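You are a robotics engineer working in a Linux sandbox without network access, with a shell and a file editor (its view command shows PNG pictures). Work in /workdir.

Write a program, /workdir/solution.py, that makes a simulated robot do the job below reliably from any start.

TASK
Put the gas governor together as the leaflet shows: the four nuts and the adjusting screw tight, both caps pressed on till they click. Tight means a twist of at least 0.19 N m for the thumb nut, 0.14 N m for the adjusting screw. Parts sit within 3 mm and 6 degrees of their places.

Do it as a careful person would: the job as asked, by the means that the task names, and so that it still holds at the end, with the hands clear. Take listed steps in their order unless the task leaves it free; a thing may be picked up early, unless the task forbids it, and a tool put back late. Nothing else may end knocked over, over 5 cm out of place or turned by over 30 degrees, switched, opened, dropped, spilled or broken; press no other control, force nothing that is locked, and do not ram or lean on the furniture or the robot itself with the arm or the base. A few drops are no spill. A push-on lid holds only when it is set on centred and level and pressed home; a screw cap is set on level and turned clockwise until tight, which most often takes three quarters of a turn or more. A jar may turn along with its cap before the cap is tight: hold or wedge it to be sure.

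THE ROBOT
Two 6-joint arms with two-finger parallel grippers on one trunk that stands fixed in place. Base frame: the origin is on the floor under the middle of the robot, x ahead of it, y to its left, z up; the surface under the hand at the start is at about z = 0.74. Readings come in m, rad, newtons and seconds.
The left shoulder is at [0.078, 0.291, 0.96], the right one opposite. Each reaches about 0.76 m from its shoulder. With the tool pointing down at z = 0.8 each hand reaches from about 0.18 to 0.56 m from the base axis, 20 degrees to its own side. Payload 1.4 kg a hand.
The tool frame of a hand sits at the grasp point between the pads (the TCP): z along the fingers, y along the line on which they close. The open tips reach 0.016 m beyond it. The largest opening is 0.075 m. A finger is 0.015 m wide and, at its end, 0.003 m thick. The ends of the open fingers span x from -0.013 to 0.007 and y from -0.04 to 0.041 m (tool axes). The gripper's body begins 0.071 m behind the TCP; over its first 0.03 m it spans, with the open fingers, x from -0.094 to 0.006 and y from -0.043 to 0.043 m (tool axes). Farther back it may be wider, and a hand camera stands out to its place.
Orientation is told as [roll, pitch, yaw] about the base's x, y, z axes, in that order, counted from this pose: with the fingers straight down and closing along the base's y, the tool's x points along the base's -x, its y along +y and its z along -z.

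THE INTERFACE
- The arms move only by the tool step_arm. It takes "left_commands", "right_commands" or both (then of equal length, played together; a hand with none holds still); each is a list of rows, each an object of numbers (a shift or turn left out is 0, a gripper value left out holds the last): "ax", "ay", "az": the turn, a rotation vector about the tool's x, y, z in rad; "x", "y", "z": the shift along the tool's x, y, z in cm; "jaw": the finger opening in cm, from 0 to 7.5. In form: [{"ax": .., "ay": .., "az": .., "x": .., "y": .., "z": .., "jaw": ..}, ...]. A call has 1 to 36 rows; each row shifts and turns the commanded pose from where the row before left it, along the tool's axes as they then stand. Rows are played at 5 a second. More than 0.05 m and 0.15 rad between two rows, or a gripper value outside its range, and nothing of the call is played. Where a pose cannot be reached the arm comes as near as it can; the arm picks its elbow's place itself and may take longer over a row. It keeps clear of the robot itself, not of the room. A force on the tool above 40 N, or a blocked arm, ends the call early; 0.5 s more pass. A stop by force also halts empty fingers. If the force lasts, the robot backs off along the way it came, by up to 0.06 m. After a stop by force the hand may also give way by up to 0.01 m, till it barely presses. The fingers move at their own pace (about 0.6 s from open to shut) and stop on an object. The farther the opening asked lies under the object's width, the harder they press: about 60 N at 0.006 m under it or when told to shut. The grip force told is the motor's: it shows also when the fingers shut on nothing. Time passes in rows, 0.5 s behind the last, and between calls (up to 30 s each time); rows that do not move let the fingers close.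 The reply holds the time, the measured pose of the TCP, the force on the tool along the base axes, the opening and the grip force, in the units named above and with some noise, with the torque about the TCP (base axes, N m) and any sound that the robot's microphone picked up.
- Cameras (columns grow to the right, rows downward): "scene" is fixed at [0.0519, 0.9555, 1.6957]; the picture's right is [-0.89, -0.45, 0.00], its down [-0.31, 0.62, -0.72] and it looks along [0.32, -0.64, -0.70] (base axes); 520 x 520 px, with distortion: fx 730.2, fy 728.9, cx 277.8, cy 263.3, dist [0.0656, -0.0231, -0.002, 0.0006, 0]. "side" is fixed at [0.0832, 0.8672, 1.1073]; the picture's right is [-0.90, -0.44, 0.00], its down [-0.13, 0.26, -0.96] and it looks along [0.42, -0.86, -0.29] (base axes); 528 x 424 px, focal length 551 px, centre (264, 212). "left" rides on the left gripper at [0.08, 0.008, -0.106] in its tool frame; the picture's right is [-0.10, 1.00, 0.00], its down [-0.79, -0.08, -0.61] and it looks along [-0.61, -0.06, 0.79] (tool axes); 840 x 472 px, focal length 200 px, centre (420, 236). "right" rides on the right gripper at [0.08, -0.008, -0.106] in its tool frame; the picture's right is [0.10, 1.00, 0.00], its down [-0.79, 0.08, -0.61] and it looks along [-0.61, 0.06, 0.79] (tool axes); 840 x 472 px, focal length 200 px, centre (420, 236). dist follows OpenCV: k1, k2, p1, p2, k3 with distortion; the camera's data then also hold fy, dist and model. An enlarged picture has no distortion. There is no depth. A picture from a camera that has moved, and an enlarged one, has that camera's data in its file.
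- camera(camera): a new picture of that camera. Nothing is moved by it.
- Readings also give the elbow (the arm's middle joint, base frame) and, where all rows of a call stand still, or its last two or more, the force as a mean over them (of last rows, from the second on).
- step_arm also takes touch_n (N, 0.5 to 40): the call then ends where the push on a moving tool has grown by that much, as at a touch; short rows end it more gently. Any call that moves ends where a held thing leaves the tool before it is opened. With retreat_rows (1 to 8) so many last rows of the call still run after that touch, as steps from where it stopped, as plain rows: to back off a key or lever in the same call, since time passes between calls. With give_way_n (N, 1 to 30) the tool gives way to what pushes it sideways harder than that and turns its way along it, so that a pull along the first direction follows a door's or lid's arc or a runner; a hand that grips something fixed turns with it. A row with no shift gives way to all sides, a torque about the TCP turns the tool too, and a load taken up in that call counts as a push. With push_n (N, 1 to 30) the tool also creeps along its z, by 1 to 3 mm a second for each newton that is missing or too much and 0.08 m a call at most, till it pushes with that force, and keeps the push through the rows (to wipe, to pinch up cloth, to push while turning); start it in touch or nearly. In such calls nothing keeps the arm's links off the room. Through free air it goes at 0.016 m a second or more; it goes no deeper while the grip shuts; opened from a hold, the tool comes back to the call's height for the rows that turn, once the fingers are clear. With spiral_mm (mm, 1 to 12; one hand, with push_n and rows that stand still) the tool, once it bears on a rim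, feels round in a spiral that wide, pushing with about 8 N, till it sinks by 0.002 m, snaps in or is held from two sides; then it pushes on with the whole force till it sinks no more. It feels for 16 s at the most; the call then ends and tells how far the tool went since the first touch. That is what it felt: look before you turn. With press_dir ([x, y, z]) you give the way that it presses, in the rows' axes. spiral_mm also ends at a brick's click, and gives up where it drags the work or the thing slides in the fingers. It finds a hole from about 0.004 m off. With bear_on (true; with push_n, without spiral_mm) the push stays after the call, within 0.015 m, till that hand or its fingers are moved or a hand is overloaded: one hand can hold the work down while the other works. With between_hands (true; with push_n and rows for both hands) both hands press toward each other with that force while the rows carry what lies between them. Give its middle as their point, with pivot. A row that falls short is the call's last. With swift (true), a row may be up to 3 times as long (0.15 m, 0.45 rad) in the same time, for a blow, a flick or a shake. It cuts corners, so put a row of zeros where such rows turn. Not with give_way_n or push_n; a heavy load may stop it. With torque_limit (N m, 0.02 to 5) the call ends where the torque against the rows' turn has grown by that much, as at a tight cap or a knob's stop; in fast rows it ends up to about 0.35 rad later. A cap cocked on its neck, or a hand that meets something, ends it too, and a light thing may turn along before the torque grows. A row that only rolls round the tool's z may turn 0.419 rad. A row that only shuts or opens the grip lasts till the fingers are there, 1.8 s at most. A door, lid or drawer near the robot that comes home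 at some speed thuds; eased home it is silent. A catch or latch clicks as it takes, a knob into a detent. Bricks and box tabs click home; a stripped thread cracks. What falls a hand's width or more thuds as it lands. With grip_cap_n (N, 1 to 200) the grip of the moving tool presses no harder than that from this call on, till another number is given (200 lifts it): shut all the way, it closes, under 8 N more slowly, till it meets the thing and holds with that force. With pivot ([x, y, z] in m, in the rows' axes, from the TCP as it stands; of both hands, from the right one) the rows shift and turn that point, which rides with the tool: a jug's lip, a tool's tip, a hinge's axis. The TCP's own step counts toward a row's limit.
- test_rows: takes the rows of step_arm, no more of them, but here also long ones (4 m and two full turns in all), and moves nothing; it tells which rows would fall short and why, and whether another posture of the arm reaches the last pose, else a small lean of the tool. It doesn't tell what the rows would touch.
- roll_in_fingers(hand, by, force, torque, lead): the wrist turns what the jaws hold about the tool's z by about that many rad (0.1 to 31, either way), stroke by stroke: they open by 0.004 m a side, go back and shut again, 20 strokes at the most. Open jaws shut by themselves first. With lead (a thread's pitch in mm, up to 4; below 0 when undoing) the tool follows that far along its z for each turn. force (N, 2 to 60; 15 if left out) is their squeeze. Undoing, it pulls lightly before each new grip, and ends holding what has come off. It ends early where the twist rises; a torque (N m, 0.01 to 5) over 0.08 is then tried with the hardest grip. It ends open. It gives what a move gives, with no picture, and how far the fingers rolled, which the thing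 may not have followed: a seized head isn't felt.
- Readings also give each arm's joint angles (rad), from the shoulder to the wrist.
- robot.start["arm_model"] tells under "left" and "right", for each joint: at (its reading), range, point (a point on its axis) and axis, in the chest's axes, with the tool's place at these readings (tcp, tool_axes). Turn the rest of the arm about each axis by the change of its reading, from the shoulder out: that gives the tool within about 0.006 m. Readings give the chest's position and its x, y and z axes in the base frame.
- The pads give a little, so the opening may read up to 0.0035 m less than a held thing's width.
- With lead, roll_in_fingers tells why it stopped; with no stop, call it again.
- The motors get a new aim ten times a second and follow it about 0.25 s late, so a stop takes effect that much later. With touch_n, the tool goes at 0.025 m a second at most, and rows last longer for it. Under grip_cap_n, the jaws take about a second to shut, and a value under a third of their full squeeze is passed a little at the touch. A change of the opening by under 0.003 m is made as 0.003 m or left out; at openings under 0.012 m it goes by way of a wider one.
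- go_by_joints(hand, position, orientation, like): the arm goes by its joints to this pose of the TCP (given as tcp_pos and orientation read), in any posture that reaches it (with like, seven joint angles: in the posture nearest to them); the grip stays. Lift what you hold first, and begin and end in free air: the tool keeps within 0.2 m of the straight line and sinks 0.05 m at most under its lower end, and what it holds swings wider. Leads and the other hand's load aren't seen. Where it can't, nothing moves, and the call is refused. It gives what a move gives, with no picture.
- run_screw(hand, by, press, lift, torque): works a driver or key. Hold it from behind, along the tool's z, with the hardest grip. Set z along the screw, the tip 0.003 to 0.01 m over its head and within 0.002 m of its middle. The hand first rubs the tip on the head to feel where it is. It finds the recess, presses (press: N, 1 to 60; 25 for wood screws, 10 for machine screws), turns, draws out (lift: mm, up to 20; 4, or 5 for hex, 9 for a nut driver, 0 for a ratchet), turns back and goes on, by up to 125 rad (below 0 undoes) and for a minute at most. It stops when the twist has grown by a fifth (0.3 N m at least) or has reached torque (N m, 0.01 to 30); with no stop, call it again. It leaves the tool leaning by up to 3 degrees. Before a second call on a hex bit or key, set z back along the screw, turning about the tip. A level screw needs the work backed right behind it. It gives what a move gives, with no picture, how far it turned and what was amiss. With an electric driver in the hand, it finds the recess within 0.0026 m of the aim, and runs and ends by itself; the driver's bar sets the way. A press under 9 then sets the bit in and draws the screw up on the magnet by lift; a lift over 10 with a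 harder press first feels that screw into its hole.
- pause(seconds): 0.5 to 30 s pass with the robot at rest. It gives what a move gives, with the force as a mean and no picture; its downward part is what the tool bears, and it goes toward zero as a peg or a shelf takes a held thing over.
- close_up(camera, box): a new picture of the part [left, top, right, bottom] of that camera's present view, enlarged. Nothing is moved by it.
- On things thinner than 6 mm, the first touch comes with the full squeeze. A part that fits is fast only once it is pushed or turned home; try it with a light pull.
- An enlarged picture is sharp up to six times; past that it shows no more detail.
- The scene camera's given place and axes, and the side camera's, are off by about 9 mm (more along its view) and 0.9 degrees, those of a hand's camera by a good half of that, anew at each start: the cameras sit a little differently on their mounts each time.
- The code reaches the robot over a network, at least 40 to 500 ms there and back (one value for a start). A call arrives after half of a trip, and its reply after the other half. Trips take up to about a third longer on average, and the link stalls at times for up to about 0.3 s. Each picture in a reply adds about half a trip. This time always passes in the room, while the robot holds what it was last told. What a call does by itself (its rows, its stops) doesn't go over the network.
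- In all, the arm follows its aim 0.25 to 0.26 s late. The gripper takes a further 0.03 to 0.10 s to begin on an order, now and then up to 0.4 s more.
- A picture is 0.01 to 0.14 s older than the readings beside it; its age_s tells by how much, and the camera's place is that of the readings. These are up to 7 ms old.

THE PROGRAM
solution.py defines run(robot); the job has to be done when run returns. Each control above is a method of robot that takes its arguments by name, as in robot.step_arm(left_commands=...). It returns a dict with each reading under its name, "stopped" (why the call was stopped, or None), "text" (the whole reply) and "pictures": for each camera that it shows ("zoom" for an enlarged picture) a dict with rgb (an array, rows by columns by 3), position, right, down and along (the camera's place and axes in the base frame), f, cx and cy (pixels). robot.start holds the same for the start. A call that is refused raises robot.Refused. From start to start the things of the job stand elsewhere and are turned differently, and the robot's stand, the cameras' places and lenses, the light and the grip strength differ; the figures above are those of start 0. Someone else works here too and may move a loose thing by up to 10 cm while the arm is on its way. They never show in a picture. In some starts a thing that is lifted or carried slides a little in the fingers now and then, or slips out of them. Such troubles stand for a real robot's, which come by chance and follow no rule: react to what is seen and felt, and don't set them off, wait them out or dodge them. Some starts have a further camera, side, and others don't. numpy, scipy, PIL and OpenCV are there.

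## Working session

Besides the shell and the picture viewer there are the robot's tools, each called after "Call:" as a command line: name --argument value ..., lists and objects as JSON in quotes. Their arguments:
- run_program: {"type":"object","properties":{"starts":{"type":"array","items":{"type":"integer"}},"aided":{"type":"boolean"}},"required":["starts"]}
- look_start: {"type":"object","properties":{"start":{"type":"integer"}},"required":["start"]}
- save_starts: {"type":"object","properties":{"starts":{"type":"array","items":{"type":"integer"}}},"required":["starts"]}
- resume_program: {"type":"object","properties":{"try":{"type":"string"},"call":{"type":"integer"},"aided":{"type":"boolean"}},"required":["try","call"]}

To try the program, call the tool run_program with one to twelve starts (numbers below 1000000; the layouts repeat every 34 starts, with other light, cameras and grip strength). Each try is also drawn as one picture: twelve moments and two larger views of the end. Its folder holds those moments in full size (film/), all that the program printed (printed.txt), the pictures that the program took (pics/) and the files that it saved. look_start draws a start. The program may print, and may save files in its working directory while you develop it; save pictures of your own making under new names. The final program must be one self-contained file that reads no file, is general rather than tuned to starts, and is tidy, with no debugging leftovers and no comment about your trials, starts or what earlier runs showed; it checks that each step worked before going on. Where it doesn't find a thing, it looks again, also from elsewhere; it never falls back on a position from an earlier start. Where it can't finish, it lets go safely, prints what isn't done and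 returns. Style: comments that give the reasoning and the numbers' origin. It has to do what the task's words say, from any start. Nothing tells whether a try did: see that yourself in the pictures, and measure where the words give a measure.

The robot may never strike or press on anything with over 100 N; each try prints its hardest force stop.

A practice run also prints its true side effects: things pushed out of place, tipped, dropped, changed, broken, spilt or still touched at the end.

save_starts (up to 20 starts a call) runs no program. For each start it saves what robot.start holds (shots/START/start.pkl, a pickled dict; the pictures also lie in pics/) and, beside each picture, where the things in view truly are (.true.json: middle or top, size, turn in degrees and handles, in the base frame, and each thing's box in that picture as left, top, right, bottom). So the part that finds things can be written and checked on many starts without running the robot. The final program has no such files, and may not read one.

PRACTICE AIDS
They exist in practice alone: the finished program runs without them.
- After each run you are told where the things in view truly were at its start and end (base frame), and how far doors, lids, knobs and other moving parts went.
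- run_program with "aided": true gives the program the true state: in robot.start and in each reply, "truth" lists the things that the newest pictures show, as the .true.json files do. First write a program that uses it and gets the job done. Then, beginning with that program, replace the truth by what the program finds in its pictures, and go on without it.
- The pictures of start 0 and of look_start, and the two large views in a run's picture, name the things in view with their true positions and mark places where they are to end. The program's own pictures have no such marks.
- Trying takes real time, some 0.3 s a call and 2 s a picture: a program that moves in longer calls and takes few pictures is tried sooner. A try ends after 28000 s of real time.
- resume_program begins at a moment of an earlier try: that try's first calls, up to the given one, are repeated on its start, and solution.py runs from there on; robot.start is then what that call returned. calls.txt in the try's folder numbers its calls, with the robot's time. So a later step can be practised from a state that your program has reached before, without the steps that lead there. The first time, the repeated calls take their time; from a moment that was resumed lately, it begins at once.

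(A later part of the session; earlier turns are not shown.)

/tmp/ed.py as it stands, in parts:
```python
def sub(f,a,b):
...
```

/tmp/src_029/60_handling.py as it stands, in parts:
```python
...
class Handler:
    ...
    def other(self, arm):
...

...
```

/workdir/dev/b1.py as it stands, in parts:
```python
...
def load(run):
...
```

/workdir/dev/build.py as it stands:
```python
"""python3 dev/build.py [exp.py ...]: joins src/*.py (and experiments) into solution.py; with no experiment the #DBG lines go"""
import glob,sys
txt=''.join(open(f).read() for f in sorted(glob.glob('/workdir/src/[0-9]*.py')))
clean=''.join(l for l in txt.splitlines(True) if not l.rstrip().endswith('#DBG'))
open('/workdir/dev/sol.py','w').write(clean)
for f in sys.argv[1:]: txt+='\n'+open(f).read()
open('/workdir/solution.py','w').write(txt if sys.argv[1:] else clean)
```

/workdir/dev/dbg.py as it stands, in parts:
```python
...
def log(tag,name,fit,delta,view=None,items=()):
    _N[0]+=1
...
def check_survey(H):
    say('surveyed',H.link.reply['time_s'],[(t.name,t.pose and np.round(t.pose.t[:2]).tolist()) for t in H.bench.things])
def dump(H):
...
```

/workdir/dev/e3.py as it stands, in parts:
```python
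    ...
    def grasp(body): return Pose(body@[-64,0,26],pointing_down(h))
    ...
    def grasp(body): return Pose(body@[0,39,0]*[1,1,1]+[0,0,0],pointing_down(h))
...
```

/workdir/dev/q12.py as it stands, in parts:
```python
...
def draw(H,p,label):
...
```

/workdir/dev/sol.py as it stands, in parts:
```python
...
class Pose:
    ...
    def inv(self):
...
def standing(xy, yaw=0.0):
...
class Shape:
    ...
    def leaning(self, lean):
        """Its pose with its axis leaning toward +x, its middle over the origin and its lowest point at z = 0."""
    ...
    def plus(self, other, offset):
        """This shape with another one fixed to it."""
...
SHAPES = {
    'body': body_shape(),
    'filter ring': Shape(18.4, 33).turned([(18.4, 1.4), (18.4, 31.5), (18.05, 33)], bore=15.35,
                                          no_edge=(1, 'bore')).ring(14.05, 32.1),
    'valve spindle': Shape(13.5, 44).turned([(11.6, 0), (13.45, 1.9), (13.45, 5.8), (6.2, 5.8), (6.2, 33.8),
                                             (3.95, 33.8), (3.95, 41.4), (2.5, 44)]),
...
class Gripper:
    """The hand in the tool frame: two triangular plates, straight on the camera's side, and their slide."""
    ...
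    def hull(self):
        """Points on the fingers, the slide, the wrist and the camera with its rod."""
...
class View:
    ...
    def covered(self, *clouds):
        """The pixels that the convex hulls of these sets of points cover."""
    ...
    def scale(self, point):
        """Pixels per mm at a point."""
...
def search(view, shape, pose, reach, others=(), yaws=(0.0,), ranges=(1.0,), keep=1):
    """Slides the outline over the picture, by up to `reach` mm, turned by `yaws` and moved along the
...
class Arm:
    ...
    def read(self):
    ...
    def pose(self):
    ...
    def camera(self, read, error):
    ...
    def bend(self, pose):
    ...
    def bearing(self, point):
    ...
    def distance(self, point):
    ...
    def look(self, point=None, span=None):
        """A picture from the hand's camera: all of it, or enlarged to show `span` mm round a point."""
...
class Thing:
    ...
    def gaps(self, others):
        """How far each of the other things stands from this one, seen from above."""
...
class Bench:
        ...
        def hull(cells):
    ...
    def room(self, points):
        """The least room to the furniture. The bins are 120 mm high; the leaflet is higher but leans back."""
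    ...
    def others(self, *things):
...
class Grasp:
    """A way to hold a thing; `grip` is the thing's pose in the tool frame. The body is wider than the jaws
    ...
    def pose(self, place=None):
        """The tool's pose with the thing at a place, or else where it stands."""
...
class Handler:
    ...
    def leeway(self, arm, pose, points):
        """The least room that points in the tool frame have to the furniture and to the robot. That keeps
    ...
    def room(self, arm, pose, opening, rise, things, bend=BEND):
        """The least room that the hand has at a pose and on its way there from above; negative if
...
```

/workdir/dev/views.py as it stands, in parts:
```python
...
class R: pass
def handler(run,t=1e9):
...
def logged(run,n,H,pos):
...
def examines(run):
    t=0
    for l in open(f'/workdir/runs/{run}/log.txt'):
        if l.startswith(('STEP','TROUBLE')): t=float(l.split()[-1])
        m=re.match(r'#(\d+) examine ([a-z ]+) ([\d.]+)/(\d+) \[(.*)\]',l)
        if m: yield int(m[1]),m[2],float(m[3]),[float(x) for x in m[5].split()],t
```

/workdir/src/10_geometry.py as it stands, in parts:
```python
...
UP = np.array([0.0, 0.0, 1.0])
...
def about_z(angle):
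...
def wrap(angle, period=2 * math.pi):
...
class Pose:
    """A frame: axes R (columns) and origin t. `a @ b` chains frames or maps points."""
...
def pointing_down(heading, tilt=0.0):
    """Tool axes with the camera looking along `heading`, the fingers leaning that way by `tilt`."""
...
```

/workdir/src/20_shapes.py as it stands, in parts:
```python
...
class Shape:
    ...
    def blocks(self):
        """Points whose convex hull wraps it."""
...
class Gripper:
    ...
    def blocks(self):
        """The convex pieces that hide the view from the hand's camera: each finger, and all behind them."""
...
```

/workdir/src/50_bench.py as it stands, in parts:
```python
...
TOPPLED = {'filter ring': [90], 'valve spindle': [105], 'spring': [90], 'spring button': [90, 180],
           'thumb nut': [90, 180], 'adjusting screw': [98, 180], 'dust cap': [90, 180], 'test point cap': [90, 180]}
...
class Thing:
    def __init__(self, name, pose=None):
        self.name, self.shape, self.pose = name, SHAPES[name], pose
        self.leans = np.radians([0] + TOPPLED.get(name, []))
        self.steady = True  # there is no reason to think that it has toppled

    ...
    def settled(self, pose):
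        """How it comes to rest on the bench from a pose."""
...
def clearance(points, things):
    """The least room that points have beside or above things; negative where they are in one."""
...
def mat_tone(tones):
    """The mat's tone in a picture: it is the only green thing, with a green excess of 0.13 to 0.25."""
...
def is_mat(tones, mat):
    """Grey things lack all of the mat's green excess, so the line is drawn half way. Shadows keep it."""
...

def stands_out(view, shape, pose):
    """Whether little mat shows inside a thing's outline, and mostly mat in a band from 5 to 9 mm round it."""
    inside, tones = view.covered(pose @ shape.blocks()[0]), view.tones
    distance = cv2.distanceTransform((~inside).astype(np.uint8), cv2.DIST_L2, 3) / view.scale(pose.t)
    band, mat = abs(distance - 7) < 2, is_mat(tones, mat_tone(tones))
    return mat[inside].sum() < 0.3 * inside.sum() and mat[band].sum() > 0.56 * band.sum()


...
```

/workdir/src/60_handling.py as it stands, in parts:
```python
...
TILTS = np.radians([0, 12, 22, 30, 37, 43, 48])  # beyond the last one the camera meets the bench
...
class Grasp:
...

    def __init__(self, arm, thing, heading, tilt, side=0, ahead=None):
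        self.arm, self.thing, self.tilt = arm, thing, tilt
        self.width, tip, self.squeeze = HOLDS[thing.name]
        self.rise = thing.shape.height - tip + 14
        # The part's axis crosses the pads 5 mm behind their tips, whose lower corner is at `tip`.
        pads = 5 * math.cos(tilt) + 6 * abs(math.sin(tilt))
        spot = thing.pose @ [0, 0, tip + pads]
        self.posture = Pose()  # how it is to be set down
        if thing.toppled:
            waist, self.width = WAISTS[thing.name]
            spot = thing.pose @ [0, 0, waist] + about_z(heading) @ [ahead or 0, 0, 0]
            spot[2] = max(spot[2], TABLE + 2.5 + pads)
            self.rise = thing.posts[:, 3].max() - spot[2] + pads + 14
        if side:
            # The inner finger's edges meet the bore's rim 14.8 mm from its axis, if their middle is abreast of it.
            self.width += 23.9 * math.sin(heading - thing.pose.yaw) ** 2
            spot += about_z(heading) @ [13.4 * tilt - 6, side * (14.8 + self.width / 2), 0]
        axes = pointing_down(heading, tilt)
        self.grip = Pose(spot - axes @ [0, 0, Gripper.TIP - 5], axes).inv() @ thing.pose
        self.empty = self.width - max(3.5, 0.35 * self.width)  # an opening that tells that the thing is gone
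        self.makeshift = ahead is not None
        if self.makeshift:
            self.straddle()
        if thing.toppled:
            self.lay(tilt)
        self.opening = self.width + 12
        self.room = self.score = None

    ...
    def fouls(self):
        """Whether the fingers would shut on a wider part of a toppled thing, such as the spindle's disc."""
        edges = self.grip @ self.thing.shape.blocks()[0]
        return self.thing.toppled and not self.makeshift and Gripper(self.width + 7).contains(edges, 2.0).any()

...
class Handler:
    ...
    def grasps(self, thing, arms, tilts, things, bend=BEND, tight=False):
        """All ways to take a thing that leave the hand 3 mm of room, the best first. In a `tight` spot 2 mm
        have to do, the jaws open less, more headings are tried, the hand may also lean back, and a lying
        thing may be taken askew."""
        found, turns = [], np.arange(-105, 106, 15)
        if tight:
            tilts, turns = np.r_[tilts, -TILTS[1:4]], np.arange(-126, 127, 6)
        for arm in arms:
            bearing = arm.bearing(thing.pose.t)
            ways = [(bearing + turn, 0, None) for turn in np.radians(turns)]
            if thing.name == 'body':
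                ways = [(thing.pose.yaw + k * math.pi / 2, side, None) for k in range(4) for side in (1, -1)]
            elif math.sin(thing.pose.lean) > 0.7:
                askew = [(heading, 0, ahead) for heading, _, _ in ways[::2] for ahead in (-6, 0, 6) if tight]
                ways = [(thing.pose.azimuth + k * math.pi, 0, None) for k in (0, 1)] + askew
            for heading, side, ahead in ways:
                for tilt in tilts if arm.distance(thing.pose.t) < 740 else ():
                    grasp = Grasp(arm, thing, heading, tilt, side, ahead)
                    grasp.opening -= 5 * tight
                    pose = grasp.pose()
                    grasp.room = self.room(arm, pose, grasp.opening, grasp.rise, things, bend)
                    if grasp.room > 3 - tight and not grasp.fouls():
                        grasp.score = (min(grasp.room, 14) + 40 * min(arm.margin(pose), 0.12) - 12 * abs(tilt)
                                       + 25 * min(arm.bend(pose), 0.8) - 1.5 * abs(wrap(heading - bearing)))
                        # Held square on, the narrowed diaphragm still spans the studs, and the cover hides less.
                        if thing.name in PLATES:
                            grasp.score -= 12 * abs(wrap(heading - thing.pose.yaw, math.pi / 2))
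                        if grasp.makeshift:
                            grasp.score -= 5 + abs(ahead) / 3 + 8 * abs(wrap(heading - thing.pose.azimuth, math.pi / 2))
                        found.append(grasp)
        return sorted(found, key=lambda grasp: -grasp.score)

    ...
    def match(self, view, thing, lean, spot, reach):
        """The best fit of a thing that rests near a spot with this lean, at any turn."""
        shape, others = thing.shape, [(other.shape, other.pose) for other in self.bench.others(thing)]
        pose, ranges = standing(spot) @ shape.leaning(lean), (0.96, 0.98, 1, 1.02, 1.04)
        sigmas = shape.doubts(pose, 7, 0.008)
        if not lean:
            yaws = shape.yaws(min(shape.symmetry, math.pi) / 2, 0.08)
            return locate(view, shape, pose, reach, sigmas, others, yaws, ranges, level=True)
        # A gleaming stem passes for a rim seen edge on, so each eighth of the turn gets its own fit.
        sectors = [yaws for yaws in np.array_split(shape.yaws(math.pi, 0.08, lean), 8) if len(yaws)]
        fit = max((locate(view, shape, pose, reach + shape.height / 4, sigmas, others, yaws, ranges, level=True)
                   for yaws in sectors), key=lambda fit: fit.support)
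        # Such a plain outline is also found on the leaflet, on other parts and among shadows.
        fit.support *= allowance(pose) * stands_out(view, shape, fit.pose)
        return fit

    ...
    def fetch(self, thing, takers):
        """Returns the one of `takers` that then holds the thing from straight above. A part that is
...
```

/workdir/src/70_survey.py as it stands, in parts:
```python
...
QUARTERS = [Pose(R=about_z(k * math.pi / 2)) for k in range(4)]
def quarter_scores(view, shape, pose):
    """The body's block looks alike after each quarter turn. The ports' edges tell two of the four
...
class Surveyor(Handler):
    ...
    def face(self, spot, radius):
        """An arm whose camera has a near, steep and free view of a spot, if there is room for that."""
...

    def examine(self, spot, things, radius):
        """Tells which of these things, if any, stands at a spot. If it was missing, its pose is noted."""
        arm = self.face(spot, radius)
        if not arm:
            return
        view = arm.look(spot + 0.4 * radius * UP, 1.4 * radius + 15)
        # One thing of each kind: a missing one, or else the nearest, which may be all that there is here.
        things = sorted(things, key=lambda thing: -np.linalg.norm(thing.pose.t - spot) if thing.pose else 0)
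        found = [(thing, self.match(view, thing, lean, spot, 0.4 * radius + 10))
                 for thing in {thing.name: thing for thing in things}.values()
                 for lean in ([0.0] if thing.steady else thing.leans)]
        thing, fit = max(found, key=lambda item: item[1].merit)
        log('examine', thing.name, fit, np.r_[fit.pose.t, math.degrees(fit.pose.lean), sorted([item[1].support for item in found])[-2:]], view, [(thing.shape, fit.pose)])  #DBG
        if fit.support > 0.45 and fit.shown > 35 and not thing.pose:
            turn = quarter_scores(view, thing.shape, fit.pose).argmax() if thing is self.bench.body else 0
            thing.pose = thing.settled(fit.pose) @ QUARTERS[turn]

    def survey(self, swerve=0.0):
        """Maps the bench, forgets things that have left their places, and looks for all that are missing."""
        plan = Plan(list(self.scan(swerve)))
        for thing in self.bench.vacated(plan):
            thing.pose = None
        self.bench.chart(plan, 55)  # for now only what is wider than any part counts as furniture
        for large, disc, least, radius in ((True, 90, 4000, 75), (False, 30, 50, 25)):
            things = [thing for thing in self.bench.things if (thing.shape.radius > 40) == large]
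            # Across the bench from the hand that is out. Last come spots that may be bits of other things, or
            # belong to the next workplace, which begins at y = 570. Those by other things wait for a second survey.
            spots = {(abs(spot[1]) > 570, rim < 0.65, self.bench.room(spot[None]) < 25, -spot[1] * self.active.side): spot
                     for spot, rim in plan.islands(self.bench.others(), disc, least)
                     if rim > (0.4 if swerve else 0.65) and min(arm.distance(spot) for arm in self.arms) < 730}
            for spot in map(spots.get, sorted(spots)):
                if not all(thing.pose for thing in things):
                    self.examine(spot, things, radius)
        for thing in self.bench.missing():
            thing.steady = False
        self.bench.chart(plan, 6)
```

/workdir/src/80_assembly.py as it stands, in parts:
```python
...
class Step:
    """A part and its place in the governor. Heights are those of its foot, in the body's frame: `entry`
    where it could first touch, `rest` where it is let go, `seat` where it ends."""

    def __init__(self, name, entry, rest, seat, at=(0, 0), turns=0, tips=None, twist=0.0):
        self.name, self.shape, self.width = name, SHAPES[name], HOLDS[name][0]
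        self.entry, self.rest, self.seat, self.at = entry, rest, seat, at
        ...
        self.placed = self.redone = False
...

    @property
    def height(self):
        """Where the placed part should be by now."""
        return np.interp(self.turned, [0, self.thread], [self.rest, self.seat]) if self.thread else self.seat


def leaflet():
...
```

```bash
cd /workdir; for p in "171 1541.9" "174 1139.7" "179 1983.5" "181 454.7" "171 982.5"; do set -- $p; awk -v a="$2" 'index($0,"DROP")==1 && $NF==a {p=1} p&&/^STEP/{s=$0} p&&/^RESULT/{print "'$1'",s;exit}' runs/070_start$1/log.txt; done
cat > dev/q18.py <<'EOF'
from views import *
import sys
from q12 import draw
ims=[]
for run,t,name,xy,late in (('171',1700,'test point cap',(391,118),1),('174',1320,'thumb nut',(429,133),1),('179',2060,'valve spindle',(248,97),0),('181',600,'test point cap',(316,64),1)):
    F=sorted(glob.glob(f'/workdir/runs/070_start{run}/state/*.pkl'));f=[f for f in F if int(f[-8:-4])<=t][-1];D=pickle.load(open(f,'rb'))
    H=handler('070_start'+run,t);b=H.bench.body;b.shape=SHAPES['body'].plus(SHAPES['cover'],(0,0,48)) if late else SHAPES['body']
    p=min([x for x in H.bench.others() if x.name==name],key=lambda x:np.linalg.norm(x.pose.t[:2]-xy));O=H.bench.others(p)
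    print(run,f[-8:],name,p.pose.t,round(math.degrees(p.pose.lean)),'in body',b.pose.inv()@p.pose.t,'gaps',[(o.name,round(g)) for o,g in zip(O,p.gaps(O)) if g<40])
    best=[]
    for arm in H.arms:
        for h in np.radians(np.arange(-130,131,6.5)):
            for tilt in np.radians([-31,-22,-12,0,12,22,30,37,43,48]):
              for ahead in (-6,0,6) if p.toppled else [None]:
                if arm.distance(p.pose.t)>780: continue
                g=Grasp(arm,p,arm.bearing(p.pose.t)+h,tilt,0,ahead)
                best.append((H.room(arm,g.pose(),g.width+7,g.rise,O,0),arm.name[0],round(math.degrees(h)),round(math.degrees(tilt)),ahead,round(H.leeway(arm,g.pose(),Gripper(g.width+7).hull()))))
    best.sort(key=lambda b:-b[0]);print([(round(b[0],1),*b[1:]) for b in best[:5]]);ims.append(draw(H,p,run))
Image.fromarray(np.vstack([np.hstack(ims[:2]),np.hstack(ims[2:])])).resize((1400,850)).save('/tmp/v.png')
EOF
python3 dev/build.py; cd dev; python3 q18.py
```

```text
171 STEP test point cap 1674.1
174 STEP thumb nut 1304.7
179 STEP valve spindle 2047.0
181 STEP test point cap 634.0
171 STEP adjusting screw 1112.3Traceback (most recent call last):
  File "/workdir/dev/q18.py", line 8, in <module>
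    p=min([x for x in H.bench.others() if x.name==name],key=lambda x:np.linalg.norm(x.pose.t[:2]-xy));O=H.bench.others(p)
ValueError: min() iterable argument is empty
```

View /tmp/v.png

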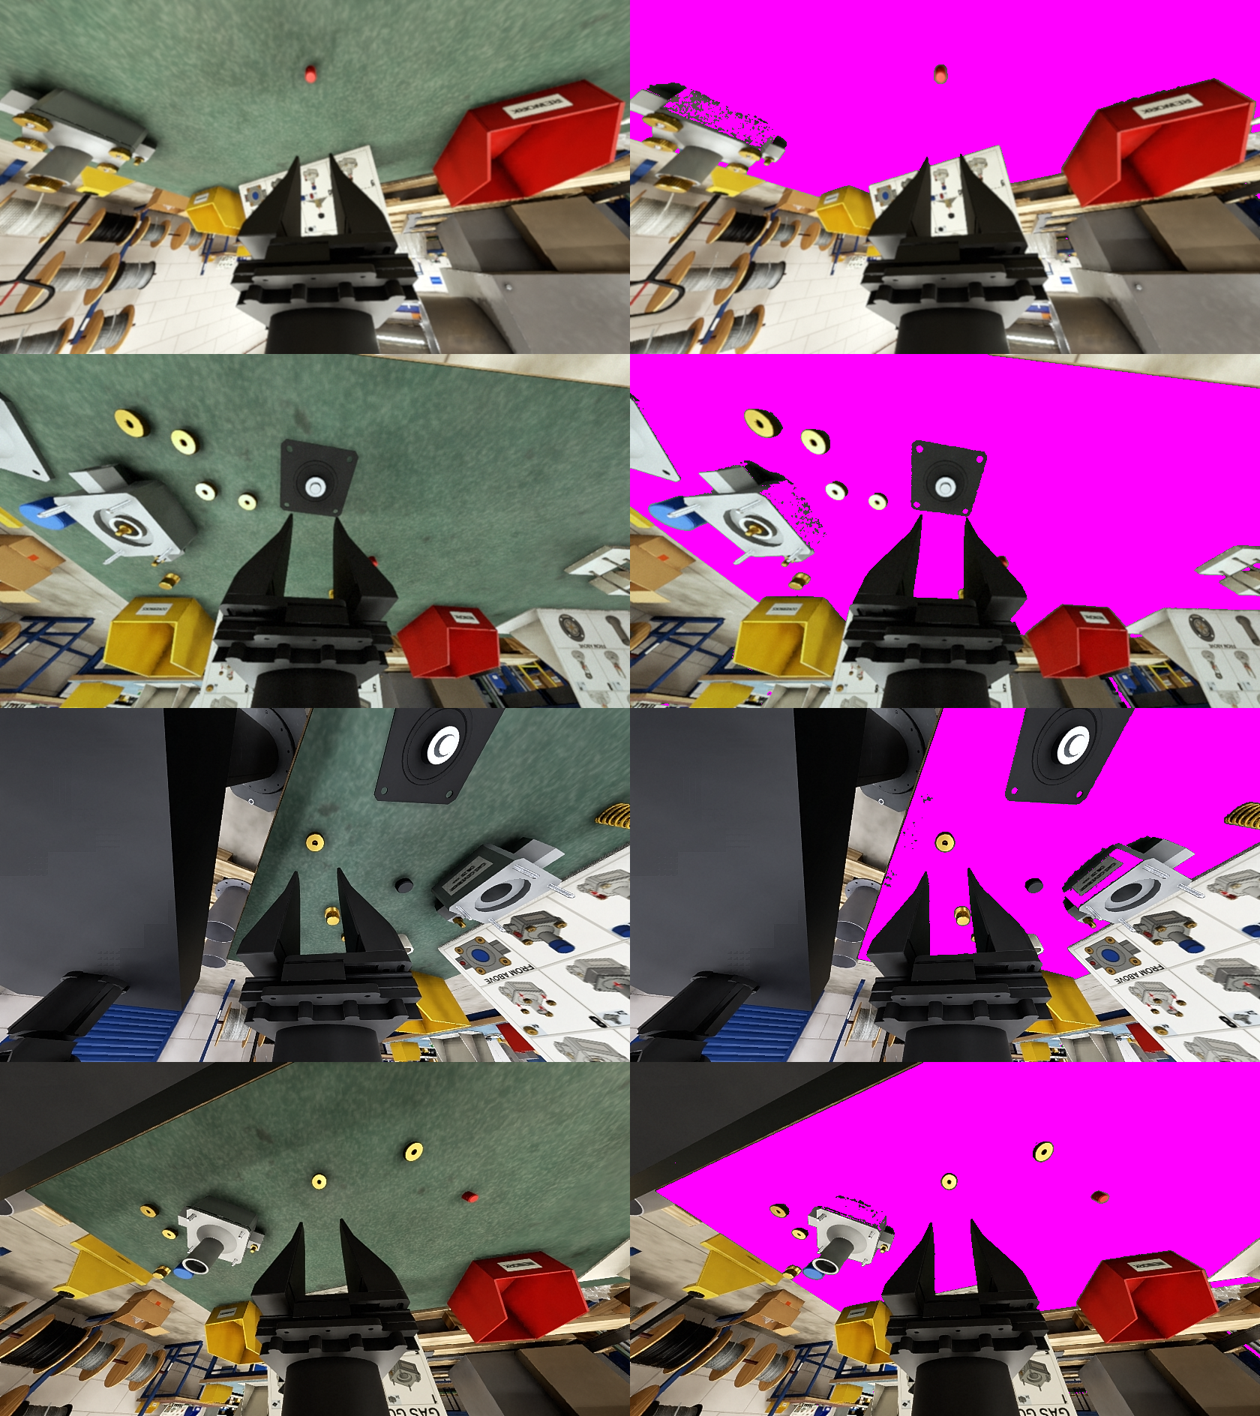

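```bash
cd /workdir; for p in "171 1541.9" "174 1139.7" "179 1983.5" "181 454.7"; do set -- $p; awk -v a="$2" 'index($0,"DROP")==1 && $NF==a {p=1} p&&/examine/{print "'$1'",$0} p&&/^RESULT/{exit}' runs/070_start$1/log.txt | grep " 0.[5-9][0-9]/\| 0.4[5-9]/" | cut -c1-130; done
```

```text
171 #144 examine spring 0.63/84 [433.18 398.18 744.46  90.62   0.30   0.63]
171 #151 examine spring 0.51/84 [429.59 398.84 751.38  89.85   0.35   0.51]
171 #152 examine spring 0.82/53 [537.69  86.30 751.06  90.01   0.23   0.82]
171 #153 examine test point cap 0.70/53 [390.13 116.78 741.81   0.45   0.35   0.70]
174 #134 examine test point cap 0.80/85 [443.95 113.21 739.82   0.30   0.64   0.80]
174 #136 examine valve spindle 0.74/177 [550.52 473.76 740.58   0.60   0.49   0.74]
174 #144 examine test point cap 0.75/85 [444.00 113.10 739.60   0.33   0.64   0.75]
174 #146 examine test point cap 0.84/84 [443.33 112.85 741.51   0.26   0.25   0.84]
174 #147 examine thumb nut 0.71/143 [622.68 206.80 740.15   0.03   0.47   0.71]
179 #196 examine valve spindle 0.64/180 [242.61  74.89 756.15 105.23   0.17   0.64]
181 #53 examine adjusting screw 0.59/177 [ 636.92 -295.27  740.91    0.16    0.73    0.84]
181 #64 examine test point cap 0.51/80 [321.81  66.85 760.99 179.67   0.39   0.51]
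```

```bash
cd /workdir; cat > dev/q18.py <<'EOF'
from views import *
import sys
from q12 import draw
ims=[]
for run,t,name,pose,late in (('171',1700,'test point cap',standing((390.1,116.8)),1),('179',2060,'valve spindle',None,0),('181',640,'test point cap',standing((321.8,66.9))@SHAPES['test point cap'].leaning(math.pi),1)):
    H=handler('070_start'+run,t);b=H.bench.body;b.shape=SHAPES['body'].plus(SHAPES['cover'],(0,0,48)) if late else SHAPES['body']
    H.bench.things=[x for x in H.bench.things if x.name!=name and not (run=='171' and x.name=='spring')]
    if pose is None: pose=standing((244,96),math.atan2(96-74.9,244-242.6))@SHAPES[name].leaning(math.radians(105))
    p=Thing(name,pose);O=H.bench.others(p);H.bench.things.append(p)
    print(run,name,p.pose.t,round(math.degrees(p.pose.lean)),'in body',b.pose.inv()@p.pose.t,'gaps',[(o.name,round(g)) for o,g in zip(O,p.gaps(O)) if g<40])
    best=[]
    for arm in H.arms:
        for h in np.radians(np.arange(-130,131,6.5)):
            for tilt in np.radians([-31,-22,-12,0,12,22,30,37,43,48]):
              for ahead in (-6,0,6) if p.toppled else [None]:
                if arm.distance(p.pose.t)>780: continue
                g=Grasp(arm,p,arm.bearing(p.pose.t)+h,tilt,0,ahead)
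                best.append((H.room(arm,g.pose(),g.width+7,g.rise,O,0),arm.name[0],round(math.degrees(h)),round(math.degrees(tilt)),ahead,round(H.leeway(arm,g.pose(),Gripper(g.width+7).hull()))))
    best.sort(key=lambda b:-b[0]);print([(round(b[0],1),*b[1:]) for b in best[:5]]);ims.append(draw(H,p,run))
Image.fromarray(np.hstack(ims)).save('/tmp/v.png')
EOF
cd dev; python3 q18.py
```

```text
171 test point cap [390. 117. 740.] 0 in body [ -4. -59.   1.] gaps [('body', 2)]
[(np.float64(1.7), 'l', -58, -12, None, 180), (np.float64(1.4), 'l', -58, 0, None, 179), (np.float64(1.2), 'l', -52, -12, None, 181), (np.float64(1.2), 'l', -58, -22, None, 180), (np.float64(0.9), 'l', -58, -31, None, 181)]
179 valve spindle [243.  75. 755.] 105 in body [-25. -69.  13.] gaps [('body', 5)]
[(np.float64(3.9), 'r', 32, -12, 6, 6), (np.float64(3.5), 'l', 130, -31, 6, 41), (np.float64(3.4), 'l', -32, 48, -6, 25), (np.float64(3.4), 'l', -26, 48, -6, 18), (np.float64(2.9), 'l', -39, 48, -6, 32)]
181 test point cap [322.  67. 758.] 180 in body [73. 29. 16.] gaps [('body', -1)]
[(np.float64(6.9), 'r', 98, -22, 6, 14), (np.float64(6.6), 'r', 91, -22, 6, 17), (np.float64(6.2), 'r', 98, -12, 6, 23), (np.float64(5.6), 'r', 104, -22, 6, 13), (np.float64(5.3), 'r', 84, -22, 6, 21)]
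```

View /tmp/v.png

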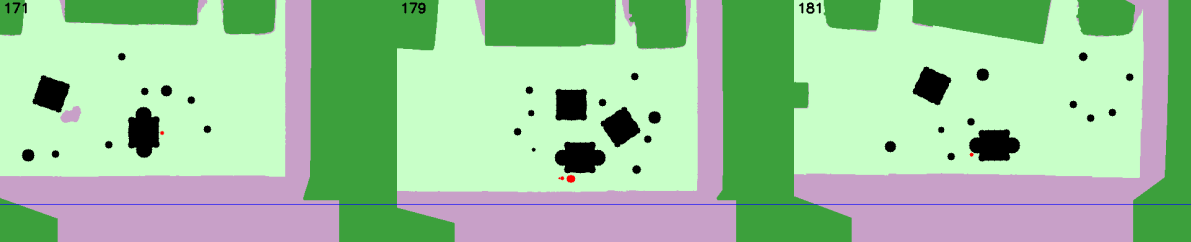

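```bash
cd /workdir; cat > /tmp/p4.py <<'EOF'
exec(open('/tmp/ed.py').read())
G='10_geometry.py';P='20_shapes.py';B='50_bench.py';H='60_handling.py';S='70_survey.py';A='80_assembly.py'
sub(B,'''    @property
    def grounded(self):''','''    @property
    def lying(self):
        return math.sin(self.pose.lean) > 0.7

    @property
    def grounded(self):''')
sub(H,"side=0, ahead=None):","side=0, ahead=0.0):")
sub(H,'''            spot = thing.pose @ [0, 0, waist] + about_z(heading) @ [ahead or 0, 0, 0]
''','''            spot = thing.pose @ [0, 0, waist]
''')
sub(H,'''        axes = pointing_down(heading, tilt)
        self.grip = Pose(spot - axes @ [0, 0, Gripper.TIP - 5], axes).inv() @ thing.pose
''','''        axes = pointing_down(heading, tilt)
        spot += about_z(heading) @ [ahead, 0, 0]
        self.grip = Pose(spot - axes @ [0, 0, Gripper.TIP - 5], axes).inv() @ thing.pose
''')
sub(H,'''        self.makeshift = ahead is not None
        if self.makeshift:
''','''        self.askew = thing.lying and abs(ahead) + abs(math.sin(heading - thing.pose.azimuth)) > 0.01
        if self.askew:
''')
sub(H,"not self.makeshift and","not self.askew and")
sub(H,'''        have to do, the jaws open less, more headings are tried, the hand may also lean back, and a lying
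        thing may be taken askew."""
        found, turns = [], np.arange(-105, 106, 15)
        if tight:
            tilts, turns = np.r_[tilts, -TILTS[1:4]], np.arange(-126, 127, 6)
        for arm in arms:
            bearing = arm.bearing(thing.pose.t)
            ways = [(bearing + turn, 0, None) for turn in np.radians(turns)]
            if thing.name == 'body':
                ways = [(thing.pose.yaw + k * math.pi / 2, side, None) for k in range(4) for side in (1, -1)]
            elif math.sin(thing.pose.lean) > 0.7:
                askew = [(heading, 0, ahead) for heading, _, _ in ways[::2] for ahead in (-6, 0, 6) if tight]
                ways = [(thing.pose.azimuth + k * math.pi, 0, None) for k in (0, 1)] + askew
''','''        have to do, the jaws open less, the hand may also lean back, the pads may take the thing by their
        edges, and a lying thing may be taken askew."""
        found, turns, aheads = [], np.arange(-105, 106, 15), [0]
        if tight:
            tilts, turns, aheads = np.r_[tilts, -TILTS[1:4]], np.arange(-126, 127, 7), [0, -6, 4.5]
        for arm in arms:
            bearing = arm.bearing(thing.pose.t)
            ways = [(bearing + turn, 0, ahead) for turn in np.radians(turns) for ahead in aheads]
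            if thing.name == 'body':
                ways = [(thing.pose.yaw + k * math.pi / 2, side, 0) for k in range(4) for side in (1, -1)]
            elif thing.lying:
                ways = [(thing.pose.azimuth + k * math.pi, 0, 0) for k in (0, 1)] + ways * tight
''')
sub(H,'''                                       + 25 * min(arm.bend(pose), 0.8) - 1.5 * abs(wrap(heading - bearing)))
''','''                                       + 25 * min(arm.bend(pose), 0.8) - 1.5 * abs(wrap(heading - bearing))
                                       - 0.7 * abs(ahead))
''')
sub(H,'''                        if grasp.makeshift:
                            grasp.score -= 5 + abs(ahead) / 3 + 8 * abs(wrap(heading - thing.pose.azimuth, math.pi / 2))
''','''                        if grasp.askew:
                            grasp.score -= 4 + 8 * abs(wrap(heading - thing.pose.azimuth, math.pi / 2))
''')
EOF
python3 /tmp/p4.py; python3 dev/build.py
cat > dev/q19.py <<'EOF'
from views import *
import q11,time
from q11 import Fake
q11.rng=np.random.default_rng(0)
for run,t,name,pose,late in (('171',1700,'test point cap',standing((390.1,116.8)),1),('179',2060,'valve spindle',None,0),('181',640,'test point cap',standing((321.8,66.9))@SHAPES['test point cap'].leaning(math.pi),1)):
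    H=handler('070_start'+run,t);b=H.bench.body;b.shape=SHAPES['body'].plus(SHAPES['cover'],(0,0,48)) if late else SHAPES['body']
    H.__class__=Fake;H.P=0;H.n=[];H.moves=0
    H.bench.things=[x for x in H.bench.things if x.name!=name and not (run=='171' and x.name=='spring')]
    if pose is None: pose=standing((247,96),math.atan2(96-74.9,247-242.6))@SHAPES[name].leaning(math.radians(105))
    p=Thing(name,pose);H.bench.things.append(p);t0=time.time()
    G=H.grasps(p,H.arms,TILTS,H.bench.others(p),0,True);print(len(G),[(g.arm.name,round(math.degrees(g.tilt)),round(g.room,1),round(g.width)) for g in G[:4]],time.time()-t0)
    try: H.fetch(p,H.arms);print('ok',H.n,time.time()-t0)
    except Trouble as e: print(e)
EOF
cd dev; python3 q19.py; python3 q13.py
```

```text
33 [('left', -12, np.float64(6.1), 15), ('left', -12, np.float64(5.1), 15), ('left', -12, np.float64(4.7), 15), ('left', -12, np.float64(3.4), 15)] 3.2860610485076904
ok ['tesL-12>394,70', 'tesL'] 8.943311214447021
0 [] 4.227307558059692
the valve spindle could not be brought within reach
24 [('right', -12, np.float64(4.9), 15), ('right', -12, np.float64(3.7), 15), ('right', -12, np.float64(3.7), 15), ('right', -12, np.float64(2.8), 15)] 4.558909177780151
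ok ['tesR-12>426,-108', 'tesR-31>436,-118', 'tesL-31>346,204', 'tesL'] 11.465969800949097
case_0_5_5 thumb nut ok thuL48>469,265 thuL 1
case_11_2_2 test point cap ok tesR-12>409,-109 tesR 6
case_12_5_7 thumb nut ok thuR-22>244,70 thuL 4
case_13_5_1 dust cap ok dusR-30>364,10 dusL 1
case_14_3_5 thumb nut BAD  1
case_14_4_6 thumb nut BAD  1
case_1_1_4 thumb nut BAD  1
case_3_1_3 adjusting screw ok adjL48>259,-94 adjR 0
case_3_4_7 thumb nut ok thuL-22>244,-4 thuL 4
case_3_5_9 spring button ok sprL 0
case_4_5_5 thumb nut ok thuL48>469,400 thuL 1
case_6_3_4 thumb nut ok thuR48>289,-64 thuL 0
r171 valve spindle ok valL>385,302 valL46>387,304 valL 3
real_104 filter ring ok filR37>319,-169 filR 0
real_114 diaphragm ok diaL>439,70 thuR>470,-198 sprL>363,159 diaL>274,83 diaR 2
```

```bash
cd /workdir; cat > /tmp/p5.py <<'EOF'
exec(open('/tmp/ed.py').read())
G='10_geometry.py';P='20_shapes.py';B='50_bench.py';H='60_handling.py';S='70_survey.py';A='80_assembly.py'
sub(B,'''def stands_out(view, shape, pose):
    """Whether little mat shows inside a thing's outline, and mostly mat in a band from 5 to 9 mm round it."""
    inside, tones = view.covered(pose @ shape.blocks()[0]), view.tones
    distance = cv2.distanceTransform((~inside).astype(np.uint8), cv2.DIST_L2, 3) / view.scale(pose.t)
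    band, mat = abs(distance - 7) < 2, is_mat(tones, mat_tone(tones))
    return mat[inside].sum() < 0.3 * inside.sum() and mat[band].sum() > 0.56 * band.sum()
''','''def silhouette(view, things):
    return view.covered(*[thing.pose @ thing.shape.blocks()[0] for thing in things])


def stands_out(view, thing, known):
    """Whether little mat shows inside a thing's outline, and mostly mat or known things from 5 to 9 mm round it."""
    inside, tones = silhouette(view, [thing]), view.tones
    distance = cv2.distanceTransform((~inside).astype(np.uint8), cv2.DIST_L2, 3) / view.scale(thing.pose.t)
    band, mat = (abs(distance - 7) < 2) & ~silhouette(view, known), is_mat(tones, mat_tone(tones))
    return mat[inside].sum() < 0.3 * inside.sum() and mat[band].sum() >= 0.56 * band.sum()


def distinct(view, thing, known):
    """Whether a thing is neither inside a known one nor, in the picture, largely on top of a small one."""
    shape, inside = thing.shape, silhouette(view, [thing])
    shared = inside & silhouette(view, [other for other in known if not other.wide])
    return (clearance(thing.pose @ [[0, 0, shape.height / 2]], known) > min(shape.radius, shape.height / 2) / 2
            and shared.sum() < 0.3 * inside.sum())
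''')
sub(B,'''        self.leans = np.radians''','''        self.wide = self.shape.radius > 40  # the body and the plates
        self.leans = np.radians''')
sub(H,"stands_out(view, shape, fit.pose)","stands_out(view, Thing(thing.name, fit.pose), known)")
sub(H,'''        shape, others = thing.shape, [(other.shape, other.pose) for other in self.bench.others(thing)]
        pose, ranges''','''        shape, known = thing.shape, self.bench.others(thing)
        others = [(other.shape, other.pose) for other in known]
        pose, ranges''')
s=open('/workdir/src/'+S).read()
a=s.index('    def examine(');b=s.index('    def survey(')
s=s[:a]+'''    def examine(self, spot, things, radius):
        """Notes the pose of that one of these missing things, if any, which stands at a spot."""
        arm = self.face(spot, radius)
        if not arm:
            return
        view = arm.look(spot + 0.4 * radius * UP, 1.4 * radius + 15)
        found = [(thing, self.match(view, thing, lean, spot, 0.4 * radius + 10))
                 for thing in {thing.name: thing for thing in things}.values()
                 for lean in ([0.0] if thing.steady else thing.leans)]
        for thing, fit in found:
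            fit.support *= thing.wide or distinct(view, Thing(thing.name, fit.pose), self.bench.others())
        thing, fit = max(found, key=lambda item: item[1].merit)
        log('examine', thing.name, fit, np.r_[fit.pose.t, math.degrees(fit.pose.lean), ([0] + sorted([item[1].support for item in found]))[-2:]], view, [(thing.shape, fit.pose)])  #DBG
        if fit.support > 0.45 and fit.shown > 35:
            turn = quarter_scores(view, thing.shape, fit.pose).argmax() if thing is self.bench.body else 0
            thing.pose = thing.settled(fit.pose) @ QUARTERS[turn]

'''+s[b:]
open('/workdir/src/'+S,'w').write(s)
EOF
python3 /tmp/p5.py; python3 dev/build.py
cat > dev/q20.py <<'EOF'
"""all kinds on the logged examine views of the stress run: what would be accepted"""
from views import *
import sys,ast
runs=sorted(os.path.basename(d) for d in glob.glob('/workdir/runs/070_*'))[int(sys.argv[1])::2]
for run in runs:
    L=open(f'/workdir/runs/{run}/log.txt').read().split('\n');seen=[];drop=None
    for i,l in enumerate(L):
        if l.startswith('DROP'): drop=l;t=float(l.split()[-1])
        m=re.match(r'#(\d+) examine ([a-z ]+) ([\d.]+)/(\d+) \[(.*)\]',l)
        if not m or not drop: continue
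        n,name,s,v=int(m[1]),m[2],float(m[3]),[float(x) for x in m[5].split()]
        if name in('cover','diaphragm','body'): continue
        want=re.match(r'DROP (.*) (body|part|furn) aim',drop)[1];tr=re.search(r'true \((\[.*?\]), (\d+)',drop);tr=tr and (np.array(ast.literal_eval(tr[1])),int(tr[2]))
        if s>.5 and v[3]<30 and name==want and tr and np.linalg.norm(tr[0][:2]-v[:2])<12: continue
        if any(np.linalg.norm(np.subtract(v[:2],q))<12 for q in seen): continue
        seen.append(v[:2]);H=handler(run,t);b=H.bench.body
        b.shape=SHAPES['body'] if any(x.name=='cover' for x in H.bench.things) else SHAPES['body'].plus(SHAPES['cover'],(0,0,48))
        nxt=next((x for x in L[i:] if x.startswith('surveyed')),None)
        if not nxt: continue
        nxt=[(a,p) for a,p in ast.literal_eval(nxt.split(' ',2)[2]) if p]
        H.bench.things=[x for x in H.bench.others() if any(a==x.name and np.linalg.norm(x.pose.t[:2]-p)<4 for a,p in nxt)]
        view=logged(run,n,H,v[:3])
        ray=view.camera.R@[*((view.size/2-view.centre)/view.f),1];spot=view.camera.t+ray*(750-view.camera.t[2])/ray[2]
        if np.linalg.norm(spot[:2]-v[:2])>50: spot=np.array(v[:3])
        out=[]
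        for nm in TOPPLED:
            th=Thing(nm)
            for lean in th.leans:
                f=H.match(view,th,lean,spot,20)
                if f.support>.38 and f.shown>35 and distinct(view,Thing(nm,f.pose),H.bench.others()): out.append((f.merit,f.support,nm[:9],round(math.degrees(lean)),f.shown))
        out.sort(reverse=True)
        real=tr and np.linalg.norm(tr[0][:2]-spot[:2])<35
        near=min(H.bench.others(),key=lambda x:np.linalg.norm(x.pose.t[:2]-spot[:2])-x.shape.radius)
        print(run[9:],n,'REAL %s %d'%(want[:9],tr[1]) if real else '-',spot[:2].astype(int),near.name[:6],round(np.linalg.norm(near.pose.t[:2]-spot[:2])),'|',' | '.join('%.2f %s %d /%d'%o[1:] for o in out[:3]),flush=True)
EOF
cd dev; (timeout 560 python3 q20.py 0 > /tmp/a0.txt 2>&1 &  timeout 560 python3 q20.py 1 > /tmp/a1.txt 2>&1; wait); cat /tmp/a0.txt /tmp/a1.txt | wc -l;  cat /tmp/a0.txt /tmp/a1.txt | grep -v "^[0-9]* [0-9]* - .*| $" | cut -c1-150
```

```text
103
170 63 REAL thumb nut 180 [285  33] body 78 | 0.64 thumb nut 180 /200 | 0.53 thumb nut 0 /156 | 0.46 spring bu 180 /117
170 88 REAL test poin 90 [455  57] spring 97 | 0.93 test poin 90 /74
170 89 - [297 130] spring 76 | 0.63 thumb nut 0 /156 | 0.40 thumb nut 180 /200 | 0.43 spring bu 180 /118
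170 110 REAL dust cap 90 [328 149] thumb  39 | 0.60 dust cap 90 /110 | 0.50 filter ri 90 /142 | 0.41 spring 90 /137
170 123 - [346 218] spring 83 | 0.85 dust cap 0 /162 | 0.66 dust cap 180 /162
170 132 REAL adjusting 180 [428 -50] body 111 | 0.58 adjusting 180 /159
170 169 REAL dust cap 180 [ 405 -235] adjust 82 | 0.65 dust cap 180 /162 | 0.50 dust cap 0 /162 | 0.41 filter ri 0 /167
172 70 REAL dust cap 137 [333 -44] body 90 | 
172 107 REAL thumb nut 90 [401 153] adjust 44 | 0.73 thumb nut 90 /144 | 0.47 test poin 90 /75 | 0.44 spring bu 90 /94
172 150 REAL test poin 90 [485  63] adjust 81 | 0.59 test poin 90 /76
172 175 REAL test poin 90 [ 427 -118] thumb  56 | 0.94 test poin 90 /74
174 48 REAL test poin 90 [474 152] dust c 51 | 0.82 test poin 90 /75
174 78 REAL adjusting 99 [330 -38] thumb  107 | 0.54 adjusting 98 /172 | 0.59 test poin 90 /72 | 0.38 spring bu 90 /115
174 114 REAL thumb nut 180 [627 333] filter 90 | 0.61 thumb nut 180 /218 | 0.64 thumb nut 0 /157 | 0.47 spring bu 180 /127
174 134 REAL thumb nut 0 [434 135] test p 20 | 0.64 thumb nut 0 /155 | 0.42 thumb nut 180 /195 | 0.39 spring bu 180 /113
174 151 - [434 132] body 127 | 0.65 thumb nut 0 /155 | 0.39 thumb nut 180 /199 | 0.39 spring bu 180 /118
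174 152 REAL test poin 180 [529 309] filter 31 | 0.77 test poin 180 /80 | 0.51 test poin 0 /84
174 182 - [521  29] dust c 147 | 0.66 thumb nut 0 /157 | 0.43 thumb nut 180 /220 | 0.40 spring bu 180 /119
174 214 REAL thumb nut 90 [390 404] spring 53 | 0.54 thumb nut 90 /146 | 0.49 test poin 90 /74 | 0.46 spring bu 90 /94
174 245 REAL dust cap 180 [599 329] body 172 | 0.69 dust cap 180 /165 | 0.60 dust cap 0 /165 | 0.38 filter ri 90 /112
174 252 - [380  46] adjust 102 | 0.72 dust cap 180 /162 | 0.55 dust cap 0 /162
174 267 - [526 457] valve  29 | 0.67 thumb nut 180 /214 | 0.60 thumb nut 0 /156 | 0.38 spring bu 180 /119
174 269 - [362  42] adjust 90 | 0.83 dust cap 0 /162 | 0.67 dust cap 180 /162
171 53 REAL test poin 90 [551 376] diaphr 104 | 0.76 test poin 90 /75
171 71 - [427 -60] adjust 103 | 0.58 thumb nut 0 /156 | 0.41 thumb nut 180 /197 | 0.40 spring 0 /136
171 78 - [404 -31] adjust 99 | 0.66 thumb nut 180 /200 | 0.54 thumb nut 0 /155 | 0.52 spring bu 180 /118
171 80 - [511 260] body 146 | 0.82 dust cap 0 /163 | 0.65 dust cap 180 /163
171 99 - [484 360] test p 18 | 0.80 test poin 0 /66 | 0.59 test poin 180 /61
171 100 REAL adjusting 180 [452 404] diaphr 95 | 0.71 spring 90 /78 | 0.57 adjusting 180 /157 | 0.52 thumb nut 90 /172
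171 112 - [452 348] test p 18 | 0.81 test poin 0 /85 | 0.66 test poin 180 /81
171 128 - [446 407] diaphr 97 | 0.69 spring 90 /84 | 0.53 adjusting 180 /155 | 0.45 spring bu 180 /117
171 180 - [389 113] body 62 | 0.72 test poin 0 /53 | 0.61 test poin 180 /51
171 191 - [508 543] diaphr 69 | 0.63 dust cap 180 /164 | 0.47 test poin 90 /73
171 217 - [417 545] diaphr 122 | 0.84 dust cap 0 /162 | 0.65 dust cap 180 /162
173 65 REAL thumb nut 180 [290 -24] thumb  59 | 0.75 thumb nut 180 /200 | 0.60 thumb nut 0 /156 | 0.63 spring bu 180 /118
173 76 REAL thumb nut 180 [288   0] thumb  74 | 0.60 thumb nut 0 /155 | 0.46 spring bu 180 /118 | 0.40 thumb nut 180 /199
173 85 REAL thumb nut 90 [501 365] diaphr 121 | 0.80 test poin 0 /85 | 0.60 thumb nut 90 /164 | 0.63 test poin 180 /81
173 93 REAL thumb nut 90 [507 369] diaphr 116 | 0.80 test poin 0 /85 | 0.62 thumb nut 90 /164 | 0.62 test poin 180 /81
173 148 REAL thumb nut 180 [453 221] body 130 | 0.66 thumb nut 180 /198 | 0.57 thumb nut 0 /156 | 0.55 spring bu 180 /117
175 58 REAL spring 90 [296  65] body 86 | 0.67 spring 90 /82 | 0.53 test poin 90 /73 | 0.44 adjusting 98 /153
175 68 - [393 -96] body 107 | 0.39 adjusting 98 /154
175 102 - [454 735] diaphr 415 | 0.46 thumb nut 90 /138 | 0.45 spring bu 180 /129 | 0.44 spring bu 90 /122
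175 111 REAL spring 90 [357 -64] thumb  69 | 
175 115 - [563 678] diaphr 334 | 0.49 spring bu 0 /134
175 131 - [434  35] filter 79 | 0.52 spring 90 /84
175 137 - [535 593] diaphr 255 | 0.38 test poin 90 /75
```

```bash
cd /workdir; python3 tools/mont.py /tmp/v.png 2 700 runs/070_start175/dbg/111.jpg runs/070_start175/dbg/131.jpg runs/070_start172/dbg/070.jpg runs/070_start175/dbg/115.jpg; grep -n "^#111 \|^#131 " -B1 runs/070_start175/log.txt; awk -v a=2164.9 'index($0,"DROP")==1 && $NF==a {p=1} p&&/examine/{print $0} p&&/^RESULT/{exit}' runs/070_start178/log.txt | grep " 4[3-7][0-9]\.\|\[4[3-7][0-9]\." | cut -c1-120
```

```text
204-#110 examine dust cap 0.17/163 [ 522.80 -225.11  726.93    0.08    0.09    0.17]
205:#111 examine spring button 0.29/132 [352.15 -63.20 744.51   0.07   0.27   0.29]
--
226-#130 examine valve spindle 0.26/171 [352.81 -60.93 737.65   0.36   0.26   0.27]
227:#131 examine thumb nut 0.34/39 [408.52  34.08 740.07   0.02   0.34   0.34]
#193 examine thumb nut 0.72/156 [478.92  66.33 740.07   0.44   0.34   0.72]
#196 examine test point cap 0.39/36 [458.81 395.41 740.43   0.26   0.26   0.39]
#197 examine thumb nut 0.07/153 [475.80 402.61 739.93   0.03   0.07   0.13]
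#198 examine test point cap 0.25/55 [465.04 455.56 739.63   0.24   0.18   0.25]
#209 examine valve spindle 0.23/110 [437.67 536.57 751.43 105.06   0.17   0.23]
#211 examine thumb nut 0.26/41 [453.80 396.75 739.78   0.06   0.26   0.41]
#212 examine filter ring 0.07/77 [470.58 432.27 739.02   0.01   0.21   0.26]
#213 examine adjusting screw 0.16/47 [367.59 444.51 739.89   0.14   0.25   0.26]
#214 examine thumb nut 0.20/59 [440.11 468.15 738.60   0.04   0.20   0.29]
```

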